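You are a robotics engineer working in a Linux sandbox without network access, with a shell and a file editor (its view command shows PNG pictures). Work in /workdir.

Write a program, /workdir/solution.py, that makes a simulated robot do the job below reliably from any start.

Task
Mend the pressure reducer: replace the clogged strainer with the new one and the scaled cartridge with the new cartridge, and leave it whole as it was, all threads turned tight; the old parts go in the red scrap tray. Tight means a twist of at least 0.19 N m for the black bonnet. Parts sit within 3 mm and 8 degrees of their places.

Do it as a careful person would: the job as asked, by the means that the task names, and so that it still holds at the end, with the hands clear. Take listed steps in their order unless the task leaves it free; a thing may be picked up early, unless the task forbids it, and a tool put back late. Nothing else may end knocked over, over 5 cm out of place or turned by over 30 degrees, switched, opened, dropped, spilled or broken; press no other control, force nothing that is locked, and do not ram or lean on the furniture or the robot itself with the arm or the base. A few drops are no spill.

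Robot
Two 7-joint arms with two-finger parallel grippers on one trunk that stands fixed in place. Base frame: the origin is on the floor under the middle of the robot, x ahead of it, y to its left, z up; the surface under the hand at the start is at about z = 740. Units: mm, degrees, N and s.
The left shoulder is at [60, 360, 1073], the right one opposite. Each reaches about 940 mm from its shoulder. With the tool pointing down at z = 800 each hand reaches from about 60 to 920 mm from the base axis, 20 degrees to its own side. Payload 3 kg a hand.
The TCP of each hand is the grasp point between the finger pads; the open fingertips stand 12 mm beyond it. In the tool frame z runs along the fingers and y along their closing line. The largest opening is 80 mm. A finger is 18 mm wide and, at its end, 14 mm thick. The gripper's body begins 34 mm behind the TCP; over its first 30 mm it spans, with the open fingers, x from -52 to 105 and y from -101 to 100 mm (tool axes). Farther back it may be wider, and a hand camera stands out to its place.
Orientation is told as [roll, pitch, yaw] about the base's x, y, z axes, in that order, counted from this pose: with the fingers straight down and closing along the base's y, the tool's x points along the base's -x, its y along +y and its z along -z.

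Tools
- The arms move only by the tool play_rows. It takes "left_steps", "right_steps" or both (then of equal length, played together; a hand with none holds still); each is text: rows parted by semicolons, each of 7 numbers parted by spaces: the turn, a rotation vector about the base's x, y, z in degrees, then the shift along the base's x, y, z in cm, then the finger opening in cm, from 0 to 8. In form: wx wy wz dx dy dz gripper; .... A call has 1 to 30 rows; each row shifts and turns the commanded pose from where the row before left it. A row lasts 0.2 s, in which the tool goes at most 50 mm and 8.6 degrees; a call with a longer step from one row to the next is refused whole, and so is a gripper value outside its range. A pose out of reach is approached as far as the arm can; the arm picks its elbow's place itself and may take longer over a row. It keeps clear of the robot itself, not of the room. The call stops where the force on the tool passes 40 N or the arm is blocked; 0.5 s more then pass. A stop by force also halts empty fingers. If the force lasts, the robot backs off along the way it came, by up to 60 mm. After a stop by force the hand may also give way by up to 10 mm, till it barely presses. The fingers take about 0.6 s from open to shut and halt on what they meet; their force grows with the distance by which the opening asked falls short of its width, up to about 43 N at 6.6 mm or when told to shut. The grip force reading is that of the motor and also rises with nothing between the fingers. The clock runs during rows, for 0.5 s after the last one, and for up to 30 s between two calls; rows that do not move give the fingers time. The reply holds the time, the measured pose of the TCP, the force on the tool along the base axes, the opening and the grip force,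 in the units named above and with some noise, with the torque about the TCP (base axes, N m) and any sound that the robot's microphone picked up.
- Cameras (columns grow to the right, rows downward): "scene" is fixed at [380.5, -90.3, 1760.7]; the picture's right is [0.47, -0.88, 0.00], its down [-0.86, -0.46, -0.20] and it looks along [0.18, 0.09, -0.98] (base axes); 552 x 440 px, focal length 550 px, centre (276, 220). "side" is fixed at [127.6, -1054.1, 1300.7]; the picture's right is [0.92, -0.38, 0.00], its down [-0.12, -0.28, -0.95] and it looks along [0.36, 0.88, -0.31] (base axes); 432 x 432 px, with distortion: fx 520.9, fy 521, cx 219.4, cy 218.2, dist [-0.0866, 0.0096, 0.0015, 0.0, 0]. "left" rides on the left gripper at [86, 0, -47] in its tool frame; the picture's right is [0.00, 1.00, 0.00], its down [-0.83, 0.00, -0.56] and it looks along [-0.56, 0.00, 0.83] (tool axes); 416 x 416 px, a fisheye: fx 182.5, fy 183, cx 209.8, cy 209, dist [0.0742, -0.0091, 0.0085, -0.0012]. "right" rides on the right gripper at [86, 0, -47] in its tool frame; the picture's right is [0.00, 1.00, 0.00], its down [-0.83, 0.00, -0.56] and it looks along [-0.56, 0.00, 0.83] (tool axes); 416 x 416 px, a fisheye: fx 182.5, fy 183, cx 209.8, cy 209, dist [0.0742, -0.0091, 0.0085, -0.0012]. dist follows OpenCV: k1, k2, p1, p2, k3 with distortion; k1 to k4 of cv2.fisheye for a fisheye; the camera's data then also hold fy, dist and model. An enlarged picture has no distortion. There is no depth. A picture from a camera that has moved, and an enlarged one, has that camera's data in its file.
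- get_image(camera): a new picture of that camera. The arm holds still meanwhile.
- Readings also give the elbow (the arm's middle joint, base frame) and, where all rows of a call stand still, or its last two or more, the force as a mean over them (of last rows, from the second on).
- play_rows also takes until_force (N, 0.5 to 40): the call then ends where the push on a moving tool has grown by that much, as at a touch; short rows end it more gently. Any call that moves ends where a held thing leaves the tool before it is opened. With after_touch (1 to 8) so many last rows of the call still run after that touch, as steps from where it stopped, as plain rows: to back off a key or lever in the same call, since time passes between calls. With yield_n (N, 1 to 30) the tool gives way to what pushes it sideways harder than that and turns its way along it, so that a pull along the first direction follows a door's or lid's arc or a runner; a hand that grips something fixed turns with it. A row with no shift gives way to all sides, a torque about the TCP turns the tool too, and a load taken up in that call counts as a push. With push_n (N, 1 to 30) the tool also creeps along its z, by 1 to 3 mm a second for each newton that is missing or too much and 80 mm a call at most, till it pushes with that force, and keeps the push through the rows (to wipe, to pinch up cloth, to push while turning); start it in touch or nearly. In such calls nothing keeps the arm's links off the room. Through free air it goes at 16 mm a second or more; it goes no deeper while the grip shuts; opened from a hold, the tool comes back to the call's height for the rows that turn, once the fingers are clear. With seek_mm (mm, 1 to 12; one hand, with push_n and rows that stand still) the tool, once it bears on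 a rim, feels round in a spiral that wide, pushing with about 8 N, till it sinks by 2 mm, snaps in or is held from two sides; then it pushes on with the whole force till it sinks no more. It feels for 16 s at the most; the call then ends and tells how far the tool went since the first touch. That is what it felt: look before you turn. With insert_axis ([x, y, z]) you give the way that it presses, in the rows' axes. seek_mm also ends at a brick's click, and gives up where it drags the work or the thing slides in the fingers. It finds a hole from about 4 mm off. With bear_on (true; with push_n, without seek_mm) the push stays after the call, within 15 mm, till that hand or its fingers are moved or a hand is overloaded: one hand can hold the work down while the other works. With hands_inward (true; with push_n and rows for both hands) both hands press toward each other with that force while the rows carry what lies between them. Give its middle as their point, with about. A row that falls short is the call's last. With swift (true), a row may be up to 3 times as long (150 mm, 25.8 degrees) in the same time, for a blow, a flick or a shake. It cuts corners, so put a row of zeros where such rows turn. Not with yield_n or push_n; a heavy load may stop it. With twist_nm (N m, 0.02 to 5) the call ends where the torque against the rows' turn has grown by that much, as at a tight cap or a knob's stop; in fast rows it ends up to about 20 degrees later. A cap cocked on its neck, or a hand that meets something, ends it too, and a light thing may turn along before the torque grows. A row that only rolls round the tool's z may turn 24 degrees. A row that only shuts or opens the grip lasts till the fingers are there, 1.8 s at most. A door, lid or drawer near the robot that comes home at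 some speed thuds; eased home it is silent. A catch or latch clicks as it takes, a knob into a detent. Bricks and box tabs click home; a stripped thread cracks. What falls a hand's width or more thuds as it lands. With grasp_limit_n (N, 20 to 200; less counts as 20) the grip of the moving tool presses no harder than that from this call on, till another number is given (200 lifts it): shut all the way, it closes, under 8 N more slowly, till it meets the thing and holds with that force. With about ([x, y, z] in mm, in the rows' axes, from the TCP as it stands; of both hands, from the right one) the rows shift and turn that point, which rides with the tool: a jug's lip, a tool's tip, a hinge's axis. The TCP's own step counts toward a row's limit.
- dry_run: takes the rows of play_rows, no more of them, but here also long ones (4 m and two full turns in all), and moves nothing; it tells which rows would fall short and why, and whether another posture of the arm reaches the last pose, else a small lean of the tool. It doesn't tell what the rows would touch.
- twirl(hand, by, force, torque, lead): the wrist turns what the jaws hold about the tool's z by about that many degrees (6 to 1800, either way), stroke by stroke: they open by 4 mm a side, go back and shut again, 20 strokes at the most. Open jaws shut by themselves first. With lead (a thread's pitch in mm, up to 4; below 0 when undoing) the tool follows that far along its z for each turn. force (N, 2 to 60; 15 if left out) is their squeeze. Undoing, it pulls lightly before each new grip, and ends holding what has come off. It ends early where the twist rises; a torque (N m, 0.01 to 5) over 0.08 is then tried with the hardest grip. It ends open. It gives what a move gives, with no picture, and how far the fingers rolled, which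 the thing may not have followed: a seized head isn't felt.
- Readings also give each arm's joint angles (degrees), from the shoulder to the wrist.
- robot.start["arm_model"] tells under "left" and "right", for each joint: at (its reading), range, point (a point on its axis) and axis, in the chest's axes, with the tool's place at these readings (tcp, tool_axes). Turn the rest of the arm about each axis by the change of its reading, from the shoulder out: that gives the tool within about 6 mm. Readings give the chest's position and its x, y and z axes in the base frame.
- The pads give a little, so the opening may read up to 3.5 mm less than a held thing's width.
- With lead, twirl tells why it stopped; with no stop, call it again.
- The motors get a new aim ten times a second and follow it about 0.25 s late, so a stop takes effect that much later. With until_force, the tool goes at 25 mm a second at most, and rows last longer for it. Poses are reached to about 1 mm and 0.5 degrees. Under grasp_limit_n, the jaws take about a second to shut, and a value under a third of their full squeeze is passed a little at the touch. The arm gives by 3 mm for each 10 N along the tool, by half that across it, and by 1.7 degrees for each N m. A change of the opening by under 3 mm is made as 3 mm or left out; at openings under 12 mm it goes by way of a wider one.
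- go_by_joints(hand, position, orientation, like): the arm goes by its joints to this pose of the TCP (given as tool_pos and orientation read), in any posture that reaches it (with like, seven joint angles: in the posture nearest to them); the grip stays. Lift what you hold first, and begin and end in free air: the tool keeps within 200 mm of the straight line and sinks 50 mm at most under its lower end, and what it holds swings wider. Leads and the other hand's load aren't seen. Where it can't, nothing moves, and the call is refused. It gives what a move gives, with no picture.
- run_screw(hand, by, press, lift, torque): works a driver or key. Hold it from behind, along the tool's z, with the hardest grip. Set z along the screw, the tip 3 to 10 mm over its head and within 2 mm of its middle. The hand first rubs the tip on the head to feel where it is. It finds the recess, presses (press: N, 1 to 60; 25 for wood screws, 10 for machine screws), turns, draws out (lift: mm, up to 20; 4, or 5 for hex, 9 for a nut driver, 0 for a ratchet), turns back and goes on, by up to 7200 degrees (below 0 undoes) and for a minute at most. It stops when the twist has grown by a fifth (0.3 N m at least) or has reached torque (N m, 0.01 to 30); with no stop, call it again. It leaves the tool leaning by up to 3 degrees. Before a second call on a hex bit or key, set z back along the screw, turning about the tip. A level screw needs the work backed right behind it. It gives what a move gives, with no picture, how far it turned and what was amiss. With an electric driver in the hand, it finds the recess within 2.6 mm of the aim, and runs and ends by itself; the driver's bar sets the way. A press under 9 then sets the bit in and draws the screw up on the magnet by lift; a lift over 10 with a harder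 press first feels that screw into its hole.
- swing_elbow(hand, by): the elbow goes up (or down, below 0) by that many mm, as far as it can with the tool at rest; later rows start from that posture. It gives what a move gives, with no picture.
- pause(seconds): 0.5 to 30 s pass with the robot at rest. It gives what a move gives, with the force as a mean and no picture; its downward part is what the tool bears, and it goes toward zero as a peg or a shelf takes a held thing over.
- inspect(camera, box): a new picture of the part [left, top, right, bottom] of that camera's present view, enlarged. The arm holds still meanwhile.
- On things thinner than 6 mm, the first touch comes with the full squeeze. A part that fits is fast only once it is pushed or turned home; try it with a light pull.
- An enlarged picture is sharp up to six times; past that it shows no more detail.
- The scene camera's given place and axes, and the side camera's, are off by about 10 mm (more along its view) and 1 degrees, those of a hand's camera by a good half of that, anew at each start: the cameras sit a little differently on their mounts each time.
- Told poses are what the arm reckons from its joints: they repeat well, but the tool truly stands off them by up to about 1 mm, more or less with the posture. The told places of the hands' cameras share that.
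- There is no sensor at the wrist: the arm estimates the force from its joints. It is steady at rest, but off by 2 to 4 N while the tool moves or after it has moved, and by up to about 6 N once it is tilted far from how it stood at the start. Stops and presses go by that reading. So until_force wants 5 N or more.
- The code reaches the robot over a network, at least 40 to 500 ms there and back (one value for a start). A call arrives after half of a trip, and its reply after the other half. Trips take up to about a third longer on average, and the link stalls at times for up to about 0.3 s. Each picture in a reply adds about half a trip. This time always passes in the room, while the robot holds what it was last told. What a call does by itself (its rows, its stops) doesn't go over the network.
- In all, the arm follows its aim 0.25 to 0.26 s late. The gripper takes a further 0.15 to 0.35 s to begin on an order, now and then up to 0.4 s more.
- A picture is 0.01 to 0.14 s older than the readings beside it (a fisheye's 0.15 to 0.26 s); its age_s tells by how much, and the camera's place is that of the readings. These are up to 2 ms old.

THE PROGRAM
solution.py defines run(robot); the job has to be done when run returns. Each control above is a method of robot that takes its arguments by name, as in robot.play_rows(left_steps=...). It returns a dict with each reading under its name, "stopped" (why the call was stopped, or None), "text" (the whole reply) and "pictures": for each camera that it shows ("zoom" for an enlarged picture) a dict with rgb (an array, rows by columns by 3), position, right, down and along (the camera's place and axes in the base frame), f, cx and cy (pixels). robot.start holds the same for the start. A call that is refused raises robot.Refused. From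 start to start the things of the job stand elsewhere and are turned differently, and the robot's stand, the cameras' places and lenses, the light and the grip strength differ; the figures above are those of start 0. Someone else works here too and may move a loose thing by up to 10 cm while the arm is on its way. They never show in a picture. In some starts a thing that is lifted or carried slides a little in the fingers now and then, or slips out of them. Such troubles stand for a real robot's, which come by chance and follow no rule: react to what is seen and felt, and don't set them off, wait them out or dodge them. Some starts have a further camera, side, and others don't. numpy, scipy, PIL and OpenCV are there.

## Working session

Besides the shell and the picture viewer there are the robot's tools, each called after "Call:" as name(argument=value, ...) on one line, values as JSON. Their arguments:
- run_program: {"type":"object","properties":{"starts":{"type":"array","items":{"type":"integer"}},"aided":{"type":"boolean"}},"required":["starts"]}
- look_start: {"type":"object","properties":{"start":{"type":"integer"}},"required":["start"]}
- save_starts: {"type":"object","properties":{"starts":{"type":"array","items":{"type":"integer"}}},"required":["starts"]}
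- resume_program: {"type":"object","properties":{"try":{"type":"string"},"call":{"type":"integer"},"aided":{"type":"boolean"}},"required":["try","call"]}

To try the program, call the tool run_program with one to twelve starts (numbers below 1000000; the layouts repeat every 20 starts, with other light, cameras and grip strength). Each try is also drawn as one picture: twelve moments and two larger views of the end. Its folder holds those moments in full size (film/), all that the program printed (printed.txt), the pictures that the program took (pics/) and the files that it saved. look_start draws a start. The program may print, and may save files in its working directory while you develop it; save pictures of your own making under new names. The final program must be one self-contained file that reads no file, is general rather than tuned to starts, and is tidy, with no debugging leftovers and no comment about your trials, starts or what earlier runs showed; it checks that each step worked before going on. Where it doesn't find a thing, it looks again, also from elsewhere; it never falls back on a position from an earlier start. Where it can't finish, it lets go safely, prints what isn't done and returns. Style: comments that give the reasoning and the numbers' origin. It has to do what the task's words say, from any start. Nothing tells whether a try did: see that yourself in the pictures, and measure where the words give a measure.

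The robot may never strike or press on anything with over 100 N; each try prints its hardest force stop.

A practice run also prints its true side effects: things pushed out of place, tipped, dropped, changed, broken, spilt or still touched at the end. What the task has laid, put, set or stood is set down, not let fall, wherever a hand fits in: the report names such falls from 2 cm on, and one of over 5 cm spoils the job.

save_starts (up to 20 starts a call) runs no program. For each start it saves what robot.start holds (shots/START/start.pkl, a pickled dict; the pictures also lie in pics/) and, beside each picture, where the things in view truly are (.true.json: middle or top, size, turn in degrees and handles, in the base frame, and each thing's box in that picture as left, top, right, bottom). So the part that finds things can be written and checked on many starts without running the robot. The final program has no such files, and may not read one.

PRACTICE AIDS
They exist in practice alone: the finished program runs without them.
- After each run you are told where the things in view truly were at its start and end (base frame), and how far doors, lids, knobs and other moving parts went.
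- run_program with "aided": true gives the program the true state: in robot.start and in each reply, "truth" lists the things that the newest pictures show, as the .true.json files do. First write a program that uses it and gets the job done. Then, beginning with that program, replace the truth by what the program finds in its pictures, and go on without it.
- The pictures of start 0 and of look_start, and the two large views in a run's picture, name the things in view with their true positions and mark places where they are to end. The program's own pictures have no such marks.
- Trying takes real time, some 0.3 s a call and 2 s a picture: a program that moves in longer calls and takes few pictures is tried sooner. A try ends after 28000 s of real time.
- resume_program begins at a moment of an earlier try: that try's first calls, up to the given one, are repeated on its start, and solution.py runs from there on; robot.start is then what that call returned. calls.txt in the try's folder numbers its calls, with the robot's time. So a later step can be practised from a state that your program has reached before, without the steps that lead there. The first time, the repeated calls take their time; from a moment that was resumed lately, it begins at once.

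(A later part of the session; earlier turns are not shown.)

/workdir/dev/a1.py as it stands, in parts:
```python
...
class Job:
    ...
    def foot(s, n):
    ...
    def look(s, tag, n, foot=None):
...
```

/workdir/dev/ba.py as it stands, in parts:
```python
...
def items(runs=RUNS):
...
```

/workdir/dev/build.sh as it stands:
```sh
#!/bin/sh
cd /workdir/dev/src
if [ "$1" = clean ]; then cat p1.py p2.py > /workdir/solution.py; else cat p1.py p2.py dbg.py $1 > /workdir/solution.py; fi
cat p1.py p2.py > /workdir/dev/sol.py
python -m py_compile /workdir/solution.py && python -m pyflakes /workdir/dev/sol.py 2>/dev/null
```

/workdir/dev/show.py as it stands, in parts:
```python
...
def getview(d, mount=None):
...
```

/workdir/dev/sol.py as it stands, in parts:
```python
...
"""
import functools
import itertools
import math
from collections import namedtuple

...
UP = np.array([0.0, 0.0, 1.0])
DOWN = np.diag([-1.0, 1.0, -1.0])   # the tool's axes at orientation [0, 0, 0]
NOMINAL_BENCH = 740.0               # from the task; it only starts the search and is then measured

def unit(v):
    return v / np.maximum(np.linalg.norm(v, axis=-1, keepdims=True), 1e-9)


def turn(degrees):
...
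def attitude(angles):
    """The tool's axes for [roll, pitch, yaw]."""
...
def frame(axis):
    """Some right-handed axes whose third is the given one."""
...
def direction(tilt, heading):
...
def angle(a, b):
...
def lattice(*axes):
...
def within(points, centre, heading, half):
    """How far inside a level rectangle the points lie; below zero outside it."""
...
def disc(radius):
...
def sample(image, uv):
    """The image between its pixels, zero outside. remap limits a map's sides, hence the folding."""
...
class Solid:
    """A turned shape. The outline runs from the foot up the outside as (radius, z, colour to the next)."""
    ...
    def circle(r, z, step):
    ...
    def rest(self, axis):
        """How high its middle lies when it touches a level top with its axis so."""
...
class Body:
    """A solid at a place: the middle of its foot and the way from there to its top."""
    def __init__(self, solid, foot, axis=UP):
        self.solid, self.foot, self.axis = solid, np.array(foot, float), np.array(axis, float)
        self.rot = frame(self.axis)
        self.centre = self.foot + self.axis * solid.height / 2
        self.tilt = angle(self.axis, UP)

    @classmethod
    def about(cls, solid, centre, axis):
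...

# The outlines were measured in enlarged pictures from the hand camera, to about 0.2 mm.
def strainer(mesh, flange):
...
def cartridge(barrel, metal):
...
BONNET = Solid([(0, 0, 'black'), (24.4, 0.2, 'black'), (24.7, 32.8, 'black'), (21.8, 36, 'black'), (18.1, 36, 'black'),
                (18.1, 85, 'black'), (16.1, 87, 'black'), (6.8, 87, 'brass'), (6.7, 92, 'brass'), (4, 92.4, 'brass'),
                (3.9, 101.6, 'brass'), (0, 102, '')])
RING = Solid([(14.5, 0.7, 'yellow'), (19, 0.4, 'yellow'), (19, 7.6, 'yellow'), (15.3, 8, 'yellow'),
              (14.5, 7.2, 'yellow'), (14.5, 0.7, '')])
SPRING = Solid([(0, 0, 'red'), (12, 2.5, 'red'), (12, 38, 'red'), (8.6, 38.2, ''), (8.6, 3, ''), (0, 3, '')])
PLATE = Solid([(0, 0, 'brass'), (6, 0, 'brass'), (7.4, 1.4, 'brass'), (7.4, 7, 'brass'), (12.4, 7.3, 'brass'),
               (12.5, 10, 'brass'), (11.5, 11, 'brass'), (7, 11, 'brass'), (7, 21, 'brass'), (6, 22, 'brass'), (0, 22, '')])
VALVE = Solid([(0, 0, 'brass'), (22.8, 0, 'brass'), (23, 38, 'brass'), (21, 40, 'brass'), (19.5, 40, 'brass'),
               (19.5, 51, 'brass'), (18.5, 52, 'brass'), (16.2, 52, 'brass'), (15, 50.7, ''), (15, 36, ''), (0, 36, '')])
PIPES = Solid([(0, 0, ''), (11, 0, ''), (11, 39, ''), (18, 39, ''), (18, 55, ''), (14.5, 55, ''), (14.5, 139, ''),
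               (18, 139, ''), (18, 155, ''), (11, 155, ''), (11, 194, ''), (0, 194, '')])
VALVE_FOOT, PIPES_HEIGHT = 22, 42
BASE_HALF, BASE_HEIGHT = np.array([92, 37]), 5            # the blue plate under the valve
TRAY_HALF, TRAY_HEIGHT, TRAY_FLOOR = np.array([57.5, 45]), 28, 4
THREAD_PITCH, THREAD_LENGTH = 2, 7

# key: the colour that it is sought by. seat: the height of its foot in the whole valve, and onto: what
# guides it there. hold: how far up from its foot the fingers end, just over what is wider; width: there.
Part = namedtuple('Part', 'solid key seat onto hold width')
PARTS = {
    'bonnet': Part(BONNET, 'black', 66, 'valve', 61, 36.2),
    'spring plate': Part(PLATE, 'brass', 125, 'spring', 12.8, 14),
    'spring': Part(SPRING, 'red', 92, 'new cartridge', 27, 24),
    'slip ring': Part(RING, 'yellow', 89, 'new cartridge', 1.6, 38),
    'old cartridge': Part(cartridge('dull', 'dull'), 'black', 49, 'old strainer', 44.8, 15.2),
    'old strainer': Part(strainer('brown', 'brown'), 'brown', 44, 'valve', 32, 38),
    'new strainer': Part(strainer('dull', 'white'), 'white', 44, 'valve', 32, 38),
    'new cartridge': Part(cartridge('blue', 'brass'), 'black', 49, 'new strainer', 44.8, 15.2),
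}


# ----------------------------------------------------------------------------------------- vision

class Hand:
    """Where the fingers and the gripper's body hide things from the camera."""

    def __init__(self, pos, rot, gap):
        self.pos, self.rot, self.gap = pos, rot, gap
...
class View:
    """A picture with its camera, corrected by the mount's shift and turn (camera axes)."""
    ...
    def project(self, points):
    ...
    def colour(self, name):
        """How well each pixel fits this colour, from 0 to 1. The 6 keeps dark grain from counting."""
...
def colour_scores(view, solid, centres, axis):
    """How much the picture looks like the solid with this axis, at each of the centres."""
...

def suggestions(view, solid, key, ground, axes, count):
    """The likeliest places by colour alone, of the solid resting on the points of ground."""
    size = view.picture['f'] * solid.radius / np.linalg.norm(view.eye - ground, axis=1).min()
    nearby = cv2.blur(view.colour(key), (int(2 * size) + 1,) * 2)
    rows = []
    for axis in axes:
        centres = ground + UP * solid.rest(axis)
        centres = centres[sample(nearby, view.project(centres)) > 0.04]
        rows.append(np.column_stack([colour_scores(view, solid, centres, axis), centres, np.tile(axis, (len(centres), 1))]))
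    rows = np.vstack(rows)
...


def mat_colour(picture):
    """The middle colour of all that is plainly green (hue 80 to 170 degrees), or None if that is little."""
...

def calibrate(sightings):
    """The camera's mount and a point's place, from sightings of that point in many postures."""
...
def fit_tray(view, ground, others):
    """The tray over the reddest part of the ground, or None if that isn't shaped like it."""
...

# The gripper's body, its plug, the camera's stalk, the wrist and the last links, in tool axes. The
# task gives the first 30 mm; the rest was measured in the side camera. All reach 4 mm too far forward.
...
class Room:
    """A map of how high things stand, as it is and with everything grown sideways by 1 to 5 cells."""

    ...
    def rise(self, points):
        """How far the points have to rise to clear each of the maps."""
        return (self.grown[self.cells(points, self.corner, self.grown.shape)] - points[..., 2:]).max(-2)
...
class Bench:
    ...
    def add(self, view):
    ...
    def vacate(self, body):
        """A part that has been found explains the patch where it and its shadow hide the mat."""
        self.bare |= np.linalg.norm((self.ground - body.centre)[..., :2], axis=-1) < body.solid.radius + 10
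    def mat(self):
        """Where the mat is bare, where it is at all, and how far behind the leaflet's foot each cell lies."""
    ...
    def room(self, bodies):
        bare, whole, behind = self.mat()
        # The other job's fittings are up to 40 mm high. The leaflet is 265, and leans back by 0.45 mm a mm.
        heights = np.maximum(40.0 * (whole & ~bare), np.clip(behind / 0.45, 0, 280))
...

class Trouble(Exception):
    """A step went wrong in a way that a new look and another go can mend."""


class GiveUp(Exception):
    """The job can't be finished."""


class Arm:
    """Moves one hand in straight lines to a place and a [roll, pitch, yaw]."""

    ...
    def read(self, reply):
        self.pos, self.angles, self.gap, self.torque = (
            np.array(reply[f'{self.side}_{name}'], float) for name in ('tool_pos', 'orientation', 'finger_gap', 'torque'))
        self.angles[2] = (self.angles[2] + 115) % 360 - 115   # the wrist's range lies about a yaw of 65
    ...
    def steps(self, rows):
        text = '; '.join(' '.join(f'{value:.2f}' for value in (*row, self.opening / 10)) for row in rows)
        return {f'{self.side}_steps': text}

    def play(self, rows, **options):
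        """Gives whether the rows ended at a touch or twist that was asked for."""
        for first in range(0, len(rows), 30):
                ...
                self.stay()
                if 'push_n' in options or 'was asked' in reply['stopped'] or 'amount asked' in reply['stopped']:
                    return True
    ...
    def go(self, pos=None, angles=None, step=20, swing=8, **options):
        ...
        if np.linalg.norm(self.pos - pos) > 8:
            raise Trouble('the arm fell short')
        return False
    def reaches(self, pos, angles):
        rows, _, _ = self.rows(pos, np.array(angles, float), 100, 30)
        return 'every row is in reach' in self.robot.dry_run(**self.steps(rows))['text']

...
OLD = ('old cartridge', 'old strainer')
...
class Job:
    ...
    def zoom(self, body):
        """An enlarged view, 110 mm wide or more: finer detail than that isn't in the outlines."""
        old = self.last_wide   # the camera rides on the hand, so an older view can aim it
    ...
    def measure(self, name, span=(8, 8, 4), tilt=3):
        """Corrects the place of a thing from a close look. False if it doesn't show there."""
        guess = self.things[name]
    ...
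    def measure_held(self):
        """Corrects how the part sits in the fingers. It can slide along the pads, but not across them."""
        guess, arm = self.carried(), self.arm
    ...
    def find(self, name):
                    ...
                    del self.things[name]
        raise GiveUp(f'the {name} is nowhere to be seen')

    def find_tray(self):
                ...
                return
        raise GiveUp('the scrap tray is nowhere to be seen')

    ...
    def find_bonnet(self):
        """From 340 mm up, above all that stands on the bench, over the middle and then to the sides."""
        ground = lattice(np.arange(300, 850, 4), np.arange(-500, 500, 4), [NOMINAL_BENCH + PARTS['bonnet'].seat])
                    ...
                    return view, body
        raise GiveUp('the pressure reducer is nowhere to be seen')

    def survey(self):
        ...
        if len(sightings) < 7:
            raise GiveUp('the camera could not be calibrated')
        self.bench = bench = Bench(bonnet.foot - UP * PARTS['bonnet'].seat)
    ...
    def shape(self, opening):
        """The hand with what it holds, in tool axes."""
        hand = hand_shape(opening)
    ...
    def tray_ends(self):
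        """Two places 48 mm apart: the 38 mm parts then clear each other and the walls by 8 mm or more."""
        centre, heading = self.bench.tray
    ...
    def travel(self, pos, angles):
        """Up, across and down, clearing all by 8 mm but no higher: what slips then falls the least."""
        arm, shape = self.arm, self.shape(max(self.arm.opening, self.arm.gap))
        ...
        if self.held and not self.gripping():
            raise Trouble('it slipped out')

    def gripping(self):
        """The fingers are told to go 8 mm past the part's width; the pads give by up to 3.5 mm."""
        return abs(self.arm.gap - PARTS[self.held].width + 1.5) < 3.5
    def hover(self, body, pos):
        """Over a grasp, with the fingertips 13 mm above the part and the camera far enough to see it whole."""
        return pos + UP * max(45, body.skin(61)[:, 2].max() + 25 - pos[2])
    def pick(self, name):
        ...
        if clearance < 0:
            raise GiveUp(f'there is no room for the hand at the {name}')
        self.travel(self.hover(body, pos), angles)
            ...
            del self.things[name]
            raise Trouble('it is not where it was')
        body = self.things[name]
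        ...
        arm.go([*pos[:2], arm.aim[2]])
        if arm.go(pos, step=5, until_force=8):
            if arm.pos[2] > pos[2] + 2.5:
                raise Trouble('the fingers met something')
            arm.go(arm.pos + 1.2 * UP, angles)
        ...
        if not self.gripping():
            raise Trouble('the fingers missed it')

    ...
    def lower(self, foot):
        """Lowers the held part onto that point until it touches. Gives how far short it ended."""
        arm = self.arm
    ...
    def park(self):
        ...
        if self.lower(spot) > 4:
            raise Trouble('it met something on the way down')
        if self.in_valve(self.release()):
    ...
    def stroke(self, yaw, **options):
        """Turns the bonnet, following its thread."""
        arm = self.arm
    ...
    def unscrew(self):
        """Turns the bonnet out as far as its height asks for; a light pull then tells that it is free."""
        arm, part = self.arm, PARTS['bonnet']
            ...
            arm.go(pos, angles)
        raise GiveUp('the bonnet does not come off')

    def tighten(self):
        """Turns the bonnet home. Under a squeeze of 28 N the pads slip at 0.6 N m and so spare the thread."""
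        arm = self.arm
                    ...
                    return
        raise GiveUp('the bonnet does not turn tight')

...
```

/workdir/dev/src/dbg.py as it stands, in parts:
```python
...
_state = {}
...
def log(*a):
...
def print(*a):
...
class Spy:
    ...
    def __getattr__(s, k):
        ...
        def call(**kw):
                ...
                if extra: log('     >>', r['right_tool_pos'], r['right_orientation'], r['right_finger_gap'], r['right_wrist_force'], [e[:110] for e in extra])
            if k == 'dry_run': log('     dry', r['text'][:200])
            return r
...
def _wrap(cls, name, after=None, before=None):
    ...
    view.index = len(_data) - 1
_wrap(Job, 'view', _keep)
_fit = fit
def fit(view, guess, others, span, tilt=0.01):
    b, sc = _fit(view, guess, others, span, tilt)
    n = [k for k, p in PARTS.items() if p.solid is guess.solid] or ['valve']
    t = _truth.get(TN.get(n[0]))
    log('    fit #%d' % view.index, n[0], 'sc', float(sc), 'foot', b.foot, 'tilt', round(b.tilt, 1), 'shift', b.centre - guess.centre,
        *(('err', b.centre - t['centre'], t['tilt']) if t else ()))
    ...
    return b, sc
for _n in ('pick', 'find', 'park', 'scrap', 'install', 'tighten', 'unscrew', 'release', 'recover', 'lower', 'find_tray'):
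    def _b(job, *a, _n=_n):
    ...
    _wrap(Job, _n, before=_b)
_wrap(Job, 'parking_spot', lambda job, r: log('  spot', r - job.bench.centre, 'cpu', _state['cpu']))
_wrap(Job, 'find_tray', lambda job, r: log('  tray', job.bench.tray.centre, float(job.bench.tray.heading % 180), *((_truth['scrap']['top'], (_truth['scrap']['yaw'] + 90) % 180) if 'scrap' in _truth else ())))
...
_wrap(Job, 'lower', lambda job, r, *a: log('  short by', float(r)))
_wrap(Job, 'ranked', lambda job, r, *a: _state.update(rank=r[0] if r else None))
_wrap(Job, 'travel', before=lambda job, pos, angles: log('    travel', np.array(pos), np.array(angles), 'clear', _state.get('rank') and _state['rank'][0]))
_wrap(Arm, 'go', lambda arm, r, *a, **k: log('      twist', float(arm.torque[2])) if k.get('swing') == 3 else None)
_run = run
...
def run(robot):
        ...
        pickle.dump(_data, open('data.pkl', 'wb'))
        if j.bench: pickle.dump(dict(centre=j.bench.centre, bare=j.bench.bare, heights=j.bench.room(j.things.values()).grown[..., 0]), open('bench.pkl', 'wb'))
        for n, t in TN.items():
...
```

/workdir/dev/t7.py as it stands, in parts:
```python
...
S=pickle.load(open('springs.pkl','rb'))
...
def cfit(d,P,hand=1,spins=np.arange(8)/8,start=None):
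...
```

View /tmp/a.png

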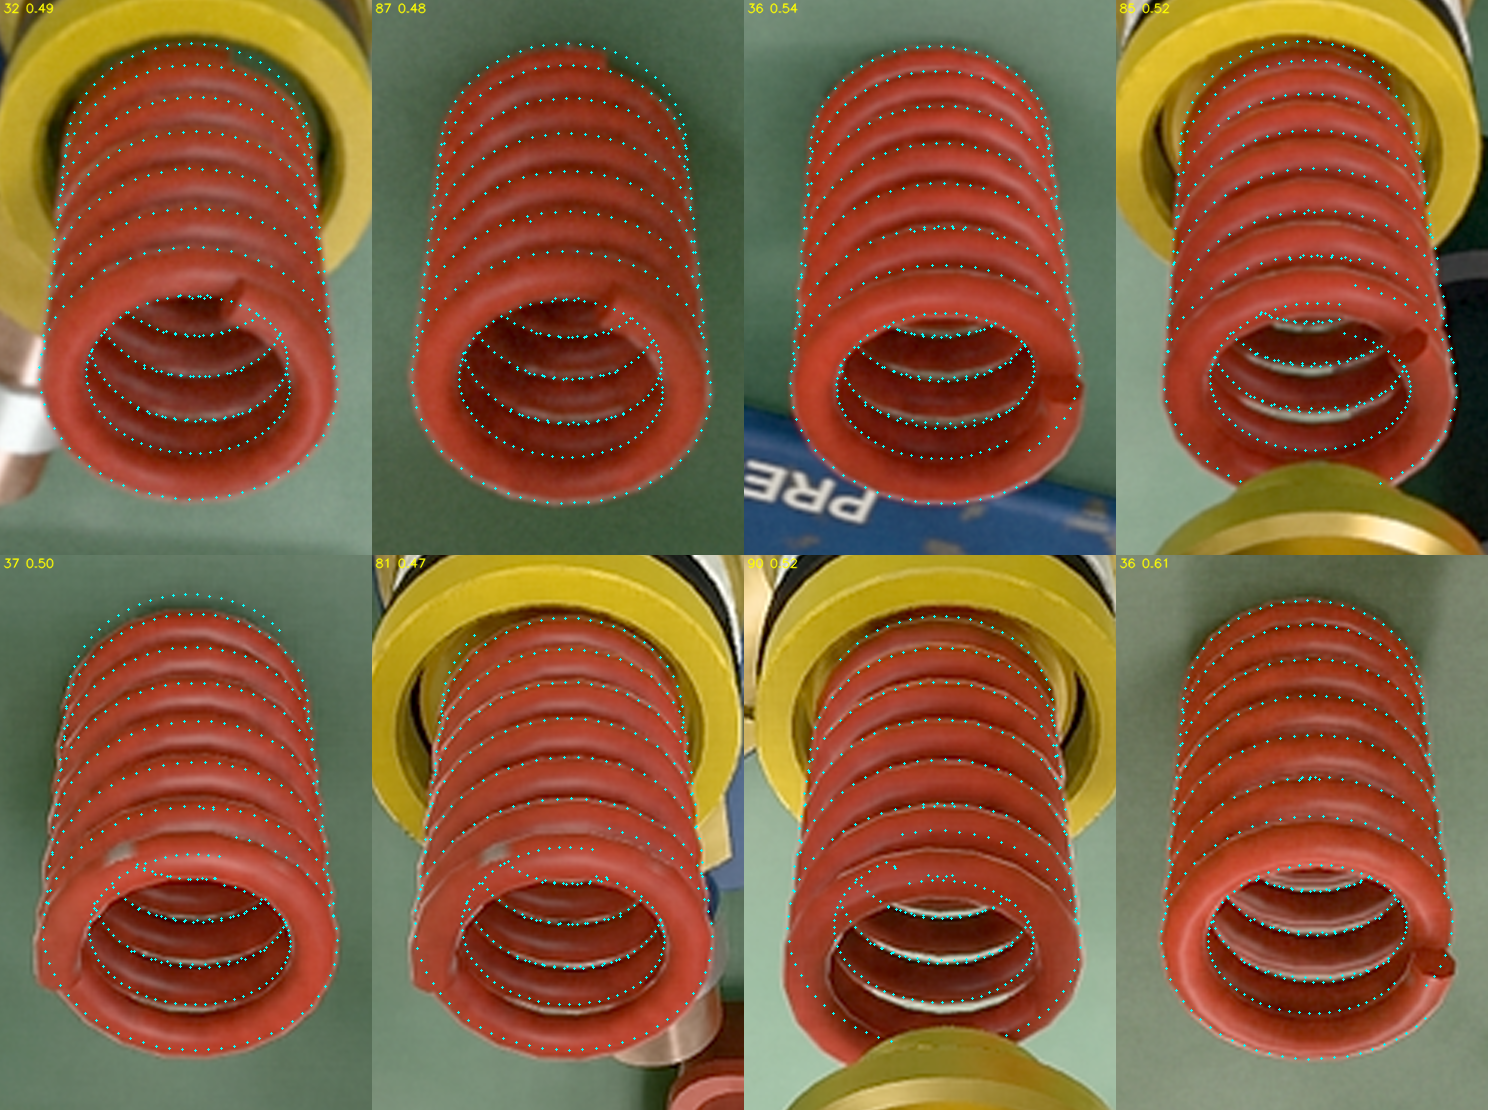

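```bash
cd /workdir/dev; export OMP_NUM_THREADS=1 OPENBLAS_NUM_THREADS=1; cat > t10.py <<'E'
from t7 import *
import re
bias={}
for r in {d['run'] for d in S}:
    E=[list(map(float,m.split())) for m in re.findall(r'fit #\d+ (?:bonnet|slip ring|spring plate|new \w+) sc 0.[5-9].*err \[([^\]]*)\]',open(f'/workdir/runs/{r}/log.txt').read())]
    bias[r]=np.median(E,0)
def err(d,c): return c-d['truth']['red valve spring']['centre']-bias[d['run']]
def redview(d):
    v=getview(d); v.colour('red'); m=np.clip((v.maps['tones'][0]-0.3)/0.9,0,1)
    v.rgb=np.dstack([(40+160*m).astype(np.float32)]*3); return v
if __name__=='__main__':
  V=S[::2]
  E=np.array([err(d,d['fits'][-1][3]+d['fits'][-1][4]*20) for d in V]); print('old',E.mean(0),E.std(0),abs(E).max(0),np.mean([abs(angle(d['fits'][-1][4],UP)-d['truth']['red valve spring']['tilt']) for d in V]))
  for red in (0,1):
    for d in V: d['v']=redview(d) if red else getview(d)
    for P in ([10.1,1.9,1,3.3,7,1.9],[10.2,1.8,1,3.6,7,1.8],[10.2,1.8,0.75,2,7,1.8],[10.2,1.8,1,2.8,7,1.8]):
        R=[cfit(d,P,1,np.arange(8)/8) for d in V]
        E=np.array([err(d,r[0].centre) for d,r in zip(V,R)])
        print(red,P,round(np.mean([r[1] for r in R]),3),E.mean(0),E.std(0),abs(E).max(0),round(np.mean([abs(r[0].tilt-d['truth']['red valve spring']['tilt']) for d,r in zip(V,R)]),2),flush=True)
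E
python t10.py
```

```text
old [-0.02 -0.22 -0.55] [1.07 0.94 1.63] [2.65 2.83 5.12] 1.6776276657376292
0 [10.1, 1.9, 1, 3.3, 7, 1.9] 0.485 [-0.34 -0.44 -0.71] [0.88 0.86 1.3 ] [2.08 3.74 4.85] 1.2
0 [10.2, 1.8, 1, 3.6, 7, 1.8] 0.477 [-0.37 -0.5  -0.48] [1.14 0.91 1.34] [3.46 3.16 4.62] 1.45
0 [10.2, 1.8, 0.75, 2, 7, 1.8] 0.49 [-0.2  -0.32 -0.93] [0.98 0.8  1.49] [3.1  2.52 5.45] 1.28
0 [10.2, 1.8, 1, 2.8, 7, 1.8] 0.469 [-0.19 -0.26 -1.03] [0.95 0.95 1.6 ] [2.94 2.81 5.45] 1.63
1 [10.1, 1.9, 1, 3.3, 7, 1.9] 0.293 [-0.47 -0.39 -0.24] [1.11 0.73 1.59] [3.84 2.24 5.69] 1.19
1 [10.2, 1.8, 1, 3.6, 7, 1.8] 0.279 [-0.54 -0.39 -0.14] [1.16 0.77 1.54] [3.98 2.22 5.12] 1.13
1 [10.2, 1.8, 0.75, 2, 7, 1.8] 0.292 [-0.43 -0.35 -0.32] [0.84 0.65 1.5 ] [2.96 2.13 5.53] 1.16
1 [10.2, 1.8, 1, 2.8, 7, 1.8] 0.273 [-0.34 -0.32 -0.24] [0.95 0.85 1.6 ] [3.14 2.66 5.18] 1.61
```

```bash
cd /workdir/dev/src; cp p1.py ../p1_old.py; cp p2.py ../p2_old.py; python - <<'E'
s=open('p1.py').read()
s=s.replace("import functools\nimport itertools\n","import functools\nimport heapq\nimport itertools\n")
s=s.replace("BASE_HALF, BASE_HEIGHT = np.array([92, 37]), 5 ","BASE_HALF, BASE_HEIGHT = np.array([92, 37]), 6 ")
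a=s.index("# key: the colour that it is sought by."); b=s.index("# ----------------------------------------------------------------------------------------- vision")
s=s[:a]+'''# key: the colour that it is sought by. seat: the height of its foot in the whole valve, and onto: what
# guides it there. hold: how far up from its foot the fingers end, 2 mm over what is wider or under it.
# waist: where it is taken when it has fallen over. doubt: how far off a measured height may be; the
# spring's open coils fit a turned outline only loosely.
Part = namedtuple('Part', 'solid key seat onto hold waist doubt')
PARTS = {
    'bonnet': Part(BONNET, 'black', 66, 'valve', 61, 72, 2.5),
    'spring plate': Part(PLATE, 'brass', 125, 'spring', 12.8, 9, 2.5),
    'spring': Part(SPRING, 'red', 92, 'new cartridge', 27, 20, 5),
    'slip ring': Part(RING, 'yellow', 89, 'new cartridge', 1.8, 4, 2),
    'old cartridge': Part(cartridge('dull', 'dull'), 'black', 49, 'old strainer', 45, 37, 2.5),
    'old strainer': Part(strainer('brown', 'brown'), 'brown', 44, 'valve', 32, 34, 2.5),
    'new strainer': Part(strainer('dull', 'white'), 'white', 44, 'valve', 32, 34, 2.5),
    'new cartridge': Part(cartridge('blue', 'brass'), 'black', 49, 'new strainer', 45, 37, 2.5),
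}
REVERSIBLE = ('spring', 'slip ring')
# How a part may come to rest: upright, on its head, or on a side of its outline's hull.
AXES = [UP, -UP, *(direction(tilt, heading) for tilt in (25, 52, 80, 95, 120) for heading in range(0, 360, 15))]


'''+s[b:]
a=s.index("def suggestions("); b=s.index("def mat_colour(")
s=s[:a]+'''def suggestions(view, part, ground, axes, count, turned=False):
    """The likeliest places by colour alone, of the part resting on the points of ground.
    They lie a radius apart or, with turned, may differ by 30 degrees instead."""
    solid = part.solid
    size = view.picture['f'] * solid.radius / np.linalg.norm(view.eye - ground, axis=1).min()
    nearby = cv2.blur(view.colour(part.key), (int(2 * size) + 1,) * 2)
    rows = []
    for axis in axes:
        centres = ground + UP * solid.rest(axis)
        centres = centres[sample(nearby, view.project(centres)) > 0.04]
        rows.append(np.column_stack([colour_scores(view, solid, centres, axis), centres, np.tile(axis, (len(centres), 1))]))
    rows = np.vstack(rows)
    bodies = []
    while len(bodies) < count and np.any(rows[:, 0] > 0.25):
        best = rows[np.argmax(rows[:, 0])]
        bodies.append(Body.about(solid, best[1:4], best[4:]))
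        rows = rows[np.linalg.norm((rows - best) * [0, 1, 1, 0, *[2 * solid.radius * turned] * 3], axis=1) > solid.radius]
    return bodies


def identify(view, part, guess, others):
    """Like fit, for a part that may lie any way round at about the place of the guess."""
    near = np.arange(-12, 13, 3)
    ground = guess.centre - UP * part.solid.rest(guess.axis) + lattice(near, near, [0])
    guesses = [guess, *suggestions(view, part, ground, AXES, 4, turned=True)]
    return max((fit(view, body, others, np.diag([7, 7, 8]), 6) for body in guesses), key=lambda result: result[1])


'''+s[b:]
s=s.replace("""        self.tilt = angle(self.axis, UP)
""","""        self.tilt = angle(self.axis, UP)
        self.upright = self.tilt < 12
""")
open('p1.py','w').write(s)
E
cat > p2.py <<'E'


# ------------------------------------------------------------------------------------------- room

def block(low, high, step):
    """Points on the faces of a box."""
    points = lattice(*(np.linspace(a, b, math.ceil((b - a) / step) + 1) for a, b in zip(low, high)))
    return points[np.any((points == low) | (points == high), axis=1)]


# The gripper's body, its plug, the camera's stalk, the wrist and the last links, in tool axes. The
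# task gives the first 30 mm; the rest was measured in the side camera. All reach 4 mm too far forward.
GRIPPER = np.vstack([block((-22, -101, -110), (22, 101, -30), 12), block((-52, -18, -85), (-22, 18, -36), 12),
                     block((22, -18, -100), (115, 18, -36), 12), block((-50, -50, -170), (50, 85, -101), 20),
                     *(Solid.circle(r, z, 20) for r, z in ((75, -166), (95, -166), (115, -166), (115, -200),
                                                           (115, -245), (115, -290)))])


def hand_shape(opening):
    """Points of the hand, with fingertips 1 mm longer than they are."""
    finger = np.vstack([block((-9, 0, -2), (9, 14, 13), 7), block((-9, 6, -30), (9, 26, -12), 9)]) + [0, opening / 2, 0]
    return np.vstack([GRIPPER, finger, finger * [1, -1, 1]])


class Room:
    """A map of how high things stand, as it is and with everything grown sideways by 1 to 5 cells."""

    CELL = 4

    def __init__(self, corner, heights):
        self.corner = corner
        self.grown = np.dstack([cv2.dilate(heights, disc(cells)) for cells in range(6)]) + corner[2]

    @classmethod
    def cells(cls, points, corner, shape):
        return tuple(np.clip((points[..., k] - corner[k]) / cls.CELL + 0.5, 0, shape[k] - 1).astype(int) for k in (0, 1))

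    def rise(self, points):
        """How far the points have to rise to clear each of the maps."""
        return (self.grown[self.cells(points, self.corner, self.grown.shape)] - points[:, 2:]).max(0)

    def clearance(self, points):
        """How far they could stray sideways, up to 20 mm. Below zero they touch something."""
        return self.CELL * (np.sum(self.rise(points) <= 0) - 1)


class Bench:
    """The bench round the valve. Whatever hides the green mat in all the views counts as in the way."""

    def __init__(self, centre, views):
        self.centre, self.tray = centre, None
        reach = np.arange(-400, 401, Room.CELL)
        self.ground = (centre + lattice(reach, reach, [0])).reshape(len(reach), len(reach), 3)
        green = np.zeros(self.ground.shape[:2], bool)
        for view in views:
            # Within 50 degrees of straight down the camera has none of the hand in view.
            steep = np.linalg.norm((self.ground - view.eye)[..., :2], axis=-1) < 1.2 * (view.eye - centre)[2]
            green |= steep & (sample(view.colour('green'), view.project(self.ground)) > 0.5)
        labels, _ = ndimage.label(ndimage.binary_opening(ndimage.binary_closing(green), disc(2)))
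        bare = labels == np.argmax(np.bincount(labels[labels > 0], minlength=2))
        # A strip of mat is over 120 mm deep, and only the leaflet hides its far side over more than 140 mm.
        columns = np.flatnonzero(bare.sum(0) * Room.CELL > 120)
        if len(columns) < 50:
            raise GiveUp('the mat is nowhere to be seen')
        x = self.ground[..., 0]
        far = ndimage.grey_closing(ndimage.grey_opening(np.where(bare, x, -np.inf).max(0)[columns], 15), 35)
        self.behind = x - np.interp(np.arange(len(reach)), columns, far)   # behind the leaflet's foot
        near = np.median(np.where(bare, x, np.inf).min(0)[columns])
        self.top = (x >= near) & (self.behind < 0)
        self.mat = self.top & (np.arange(len(reach)) >= columns[0]) & (np.arange(len(reach)) <= columns[-1])
        self.clutter = self.mat & ~bare
        blue = self.ground[sample(views[-1].colour('blue'), views[-1].project(self.ground + UP * BASE_HEIGHT)) > 0.5]
        self.pipe_heading = max(range(180), key=lambda way: np.clip(within(blue, centre, way, BASE_HALF + 3), 0, 6).sum())
        self.clutter &= within(self.ground, centre, self.pipe_heading, BASE_HALF) < -10

    @property
    def level(self):
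        return self.centre[2]

    def explain(self, body):
        """A part that has been found explains the patch where it and its shadow hide the mat."""
        self.clutter &= np.linalg.norm((self.ground - body.centre)[..., :2], axis=-1) > body.solid.radius + 12

    def room(self, bodies, clutter=40.0):
        """The other job's fittings are up to 40 mm high. The leaflet is 265, and leans back by 0.45 mm a mm."""
        heights = np.maximum(clutter * self.clutter, np.clip(self.behind / 0.45, 0, 280))
        heights[within(self.ground, self.centre, self.pipe_heading, BASE_HALF) > -2] = BASE_HEIGHT
        if self.tray:
            inside = within(self.ground, *self.tray, TRAY_HALF)
            heights[inside > -1] = TRAY_HEIGHT
            heights[inside > 8] = TRAY_FLOOR
        corner = self.ground[0, 0]
        for body in bodies:
            skin = body.skin(5)
            np.maximum.at(heights, Room.cells(skin, corner, heights.shape), skin[:, 2] - self.level)
        return Room(corner, heights.astype(np.float32))

    def spots(self):
        """Places on the mat, 16 mm apart, each with a cost. Near the valve the way is short, and far
        from the mat's edge nothing that slips rolls off the bench."""
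        inland = ndimage.distance_transform_edt(self.mat)[::4, ::4] * Room.CELL
        spots = self.ground[::4, ::4]
        away = np.linalg.norm(spots - self.centre, axis=-1)
        usable = (inland > 45) & (away > 60) & (away < 260)
        return list(zip(spots[usable], (0.04 * away + 0.1 * np.maximum(110 - inland, 0))[usable]))

    def tray_ends(self):
        """Two places 48 mm apart: the 38 mm parts then clear each other and the walls by 8 mm or more."""
        centre, heading = self.tray
        ends = [centre + UP * TRAY_FLOOR + way * direction(90, heading) for way in (24, -24)]
        return sorted(ends, key=lambda end: -math.dist(end, self.centre))


# A pose of the hand. Its cost is weighed against the worth of its clearance, which is 7 for the
# first 4 mm, 12 for 12 mm and 15 at the most.
Pose = namedtuple('Pose', 'pos angles cost')


def ranked(poses, room, shape):
    """Yields (merit, pose) for the poses in which the shape touches nothing, the best first.
    A pose is only tried against the map once it could be the best."""
    queue = sorted((pose.cost - 15, index, False, pose) for index, pose in enumerate(poses))
    while queue:
        rank, index, tried, pose = heapq.heappop(queue)
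        if tried:
            yield -rank, pose
        elif (clearance := room.clearance(pose.pos + shape @ attitude(pose.angles).T)) >= 0:
            heapq.heappush(queue, (pose.cost - 15 * math.sqrt(clearance / 20), index, True, pose))


YAWS = np.arange(-55, 186, 15)    # the wrist turns that far at any place on the mat
PAD = 3                           # the middle of the 18 mm square pads, along the tool's z
SPARE = 6                         # the open fingers pass a part by this much on each side


def opening_for(name):
    return 2 * (PARTS[name].solid.radius + SPARE)


def lean_of(axis):
    """The pitch of the hand at which an axis, given in tool axes, points straight up."""
    return math.degrees(math.atan2(axis[0], -axis[2]))


def grasps(name, body):
    """Poses in which the fingers straddle the part.

    An upright part is held above its hold, so that it can be fitted; the hand leans only for room.
    One that lies is taken by its waist, with the hand leaning as far towards its top as it can: the
    bench leaves the gripper's body about 50 degrees on the plug's side and 30 on the camera's.
    """
    part, yaws = PARTS[name], YAWS
    if 12 <= body.tilt < 168:
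        heading = math.degrees(math.atan2(body.axis[1], body.axis[0]))
        yaws = [yaw for yaw in heading + np.array([-180, 0, 180, 360]) if -105 < yaw < 235]
    poses = []
    for pitch, yaw in itertools.product((0, -15, 15, 30, 40, 45, 50), yaws):
        rot = attitude([0, pitch, yaw])
        lean = abs(lean_of(body.axis @ rot))
        if name in REVERSIBLE:
            lean = min(lean, 180 - lean)
        if body.upright:
            along = part.hold + 9 * (abs(body.axis @ rot[:, 0]) + abs(body.axis @ rot[:, 2]))
        else:
            along = part.waist if body.tilt < 150 else part.solid.height - part.waist
        # Drawn back a little, the fingertips may clear what they would otherwise touch.
        for back in (0, 1.5) if body.upright else (0, 1.5, 3, 4.5, 6):
            pos = body.foot + body.axis * along - rot[:, 2] * (PAD + back)
            poses.append(Pose(pos, np.array([0, pitch, yaw]), 0.1 * abs(pitch) + 0.3 * lean + back))
    return poses


# -------------------------------------------------------------------------------------------- arm

class Arm:
    """Moves one hand in straight lines to a place and a [roll, pitch, yaw]."""

    def __init__(self, robot, side):
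        self.robot, self.side, self.opening = robot, side, 80
        self.read(robot.start)
        self.aim, self.aim_angles = self.pos, self.angles

    def read(self, reply):
        self.pos, self.angles, self.gap, self.torque = (
            np.array(reply[f'{self.side}_{name}'], float) for name in ('tool_pos', 'orientation', 'finger_gap', 'torque'))
        self.angles[2] = (self.angles[2] + 115) % 360 - 115   # the wrist's range lies about a yaw of 65
        self.rot = attitude(self.angles)

    def reckon(self, share):
        """The commanded pose is never told. After a stop it is taken from the measured one, and in
        free air it is drawn halfway there, so that no error stays."""
        self.aim = self.aim + share * (self.pos - self.aim)
        self.aim_angles = self.aim_angles + share * (self.angles - self.aim_angles)

    def rows(self, pos, angles, step, swing):
        """Rows from the commanded pose on. The robot reads two decimals, so each row makes up for
        the rounding before it. A still row at the end lets the arm settle."""
        count = math.ceil(max(np.linalg.norm(pos - self.aim) / step, np.linalg.norm(angles - self.aim_angles) / swing, 1))
        rows, at, rot = [], self.aim, attitude(self.aim_angles)
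        for pose in np.linspace([*self.aim, *self.aim_angles], [*pos, *angles], count + 1)[1:]:
            spin = Rotation.from_matrix(attitude(pose[3:]) @ rot.T).as_rotvec(degrees=True).round(2)
            shift = ((pose[:3] - at) / 10).round(2)
            at, rot = at + 10 * shift, turn(spin) @ rot
            rows.append([*spin, *shift])
        return rows + [[0] * 6]

    def steps(self, rows):
        text = '; '.join(' '.join(f'{value:.2f}' for value in (*row, self.opening / 10)) for row in rows)
        return {f'{self.side}_steps': text}

    def play(self, rows, **options):
        """Gives whether the rows ended at a touch or twist that was asked for."""
        for first in range(0, len(rows), 30):
            reply = self.robot.play_rows(**self.steps(rows[first:first + 30]), **options)
            self.read(reply)
            if reply['stopped'] or 'push_n' in options:
                self.reckon(1)
                if 'push_n' in options or 'was asked' in reply['stopped'] or 'amount asked' in reply['stopped']:
                    return True
                raise Trouble(reply['stopped'].split(';')[0])
        return False

    def go(self, pos=None, angles=None, step=20, swing=8, **options):
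        pos = self.aim if pos is None else np.array(pos, float)
        angles = self.aim_angles if angles is None else np.array(angles, float)
        if self.play(self.rows(pos, angles, step, swing), **options):
            return True
        self.aim, self.aim_angles = pos, angles
        if np.linalg.norm(self.pos - pos) > 8:
            self.reckon(1)
            raise Trouble('the arm fell short')
        return False

    def reaches(self, pos, angles):
        """Whether the arm gets to 60 mm over that pose, and down to it."""
        rows = self.rows(pos + 60 * UP, np.array(angles, float), 100, 30) + [[0, 0, 0, 0, 0, -6]]
        return 'every row is in reach' in self.robot.dry_run(**self.steps(rows))['text']

    def grip(self, opening, **options):
        self.opening = opening
        self.play([[0] * 6], **options)


# ---------------------------------------------------------------------------------------- looking

SURE = 0.35   # a true fit scores over 0.45, and one on something else under 0.25
# From the valve: over it, where the camera has the whole mat in view, and then round about.
VANTAGES = [(86, 0, 300), (0, 0, 300), (60, 150, 300), (60, -150, 300), (110, -260, 320), (-30, -130, 280)]


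class Scene:
    """Knows where everything is, keeps that up to date by looking, and moves the hand through it."""

    def __init__(self, robot):
        self.robot, self.arm = robot, Arm(robot, 'right')
        self.mount, self.mat, self.last_wide, self.bench = np.zeros(6), None, None, None
        self.things = {}       # the bodies whose place is known, but for the held one
        self.lost = {}         # parts that have to be found, each as it was last seen
        self.doubted = set()   # parts that have been looked for during the present step
        self.held, self.in_hand, self.width = None, None, 0   # its name, body in tool axes and width at the pads

    def carried(self):
        return self.in_hand.carried(self.arm.rot, self.arm.pos)

    def others(self, name):
        bodies = [body for other, body in self.things.items() if other != name]
        return bodies + [self.carried()] if self.held not in (None, name) else bodies

    def seated(self, name, raised=0):
        return Body(PARTS[name].solid, self.bench.centre + UP * (PARTS[name].seat + raised))

    def in_valve(self, body):
        return np.linalg.norm((body.centre - self.bench.centre)[:2]) < 15 and body.centre[2] > self.bench.level + 45

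    def in_tray(self, body):
        return within(body.centre, *self.bench.tray, TRAY_HALF) > 8 and body.centre[2] < self.bench.level + 60

    def loose(self):
        return {name: body for name, body in self.things.items() if name in PARTS and not self.in_valve(body)}

    def gripping(self):
        """The fingers are told to go 8 mm past the part's width; the pads give by up to 3.5 mm."""
        return abs(self.arm.gap - self.width + 1.5) < 3.5

    def shape(self, opening):
        """The hand with what it holds, in tool axes."""
        hand = hand_shape(opening)
        return np.vstack([hand, self.in_hand.skin(61)]) if self.held else hand

    def travel(self, pos, angles):
        """Up, across and down, clearing all by 8 mm but no higher: what slips then falls the least."""
        arm, shape = self.arm, self.shape(max(self.arm.opening, self.arm.gap))
        start, end = np.array([*arm.aim[:2], 0, *arm.aim_angles]), np.array([*pos[:2], 0, *angles])
        room = self.bench.room(self.things.values())
        path = np.linspace(start, end, int(np.linalg.norm(end - start) / 4) + 2)
        height = max(room.rise(pose[:3] + shape @ attitude(pose[3:]).T)[3] + 8 for pose in path)
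        # The empty hand also passes over the tallest part, wherever someone may have put that.
        free = self.bench.level + BONNET.height + 25
        height = max(height, arm.aim[2], pos[2], 0 if self.held else free)
        step = 12 if self.held else 30
        for corner, turned, options in (([*arm.aim[:2], height], arm.aim_angles, {}), ([*pos[:2], height], angles, {}),
                                        ([*pos[:2], min(height, max(pos[2], free + 70))], angles, {}),
                                        (pos, angles, {'until_force': 12})):
            if np.linalg.norm(corner - arm.aim) + np.linalg.norm(turned - arm.aim_angles) > 1:
                if arm.go(corner, turned, step, **options):
                    raise Trouble('the hand met something on the way down')
                arm.reckon(0.5)
        if self.held and not self.gripping():
            raise Trouble('it slipped out')

    def view(self, picture):
        return View(picture, self.mount, Hand(self.arm.pos, self.arm.rot, self.arm.gap), self.mat)

    def wide(self):
        picture = self.robot.get_image(camera='right')['pictures']['right']
        if self.bench is None:
            self.mat = mat_colour(picture)
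        self.last_wide = self.view(picture)
        return self.last_wide

    def zoom(self, body):
        """An enlarged view, 110 mm wide or more: finer detail than that isn't in the outlines."""
        old = self.last_wide   # the camera rides on the hand, so an older view can aim it
        centre = old.hand.pos + (body.centre - self.arm.pos) @ self.arm.rot @ old.hand.rot.T
        size, half = old.rgb.shape[0], max(55, body.solid.height / 2 + 20)
        side = int(np.clip(2 * old.picture['f'] * math.atan(half / math.dist(centre, old.eye)), size / 6, size * 0.6))
        left, top = (int(at) for at in np.clip(old.project(centre) - side / 2, 0, size - side))
        return self.view(self.robot.inspect(camera='right', box=[left, top, left + side, top + side])['pictures']['zoom'])

    def views(self, near):
        """Wide views: from where the hand is, from over that point, and from one vantage after another."""
        yield self.wide()
        room, shape = self.bench.room(self.things.values()), self.shape(self.arm.opening) @ DOWN.T
        for pos in (np.array([near[0] + 40, near[1], self.bench.level + 190]), *(self.bench.centre + VANTAGES)):
            pos = pos + UP * max(0, room.rise(pos + shape)[-1] + 15)
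            if self.arm.reaches(pos, [0, 0, 0]):
                self.travel(pos, [0, 0, 0])
                yield self.wide()

    def measure(self, name, span=(8, 8, 4), tilt=3):
        """Corrects the place of a thing from a close look. False if it doesn't show there."""
        guess = self.things[name]
        if guess.upright:
            guess = Body.about(guess.solid, guess.centre, UP)
        body, score = fit(self.zoom(guess), guess, self.others(name), np.diag(span), tilt)
        if score > SURE:
            self.things[name] = body
        return score > SURE

    def measure_held(self):
        """Corrects how the part sits in the fingers. It can slide along the pads, but not across them."""
        guess, arm = self.carried(), self.arm
        view = self.zoom(guess)
        for span, tilt in (((7, 2, 8), 3), ((12, 2, 14), 10)):
            body, score = fit(view, guess, self.others(self.held), arm.rot @ np.diag(span), tilt)
            if score > SURE:
                self.in_hand = body.carried(arm.rot.T, -arm.pos @ arm.rot)
                break
        return self.carried()

    def lose(self, name):
        self.lost[name] = self.things.pop(name)

    def glance(self):
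        """Before the hand goes down: someone may have moved a loose part that stands near."""
        view = self.wide()
        for name, body in self.loose().items():
            if name in self.doubted or self.in_tray(body) or np.linalg.norm((body.centre - self.arm.pos)[:2]) > 160:
                continue
            likeness = view.likeness(body, self.others(name))
            if likeness is not None and likeness < 0.2 and not self.measure(name):
                self.doubted.add(name)
                self.lose(name)
                raise Trouble(f'the {name} may have been moved')

    def find(self, name):
        """Looks for a lost part where it was, back in its seat, and then wherever it could come to rest."""
        part, bench, last = PARTS[name], self.bench, self.lost[name]
        ground = bench.ground.copy()
        ground[..., 2] = bench.room(self.things.values(), clutter=0).grown[..., 0]
        ground = ground[bench.top]
        for body in self.loose().values():
            ground = ground[np.linalg.norm((ground - body.centre)[:, :2], axis=1) > body.solid.radius]
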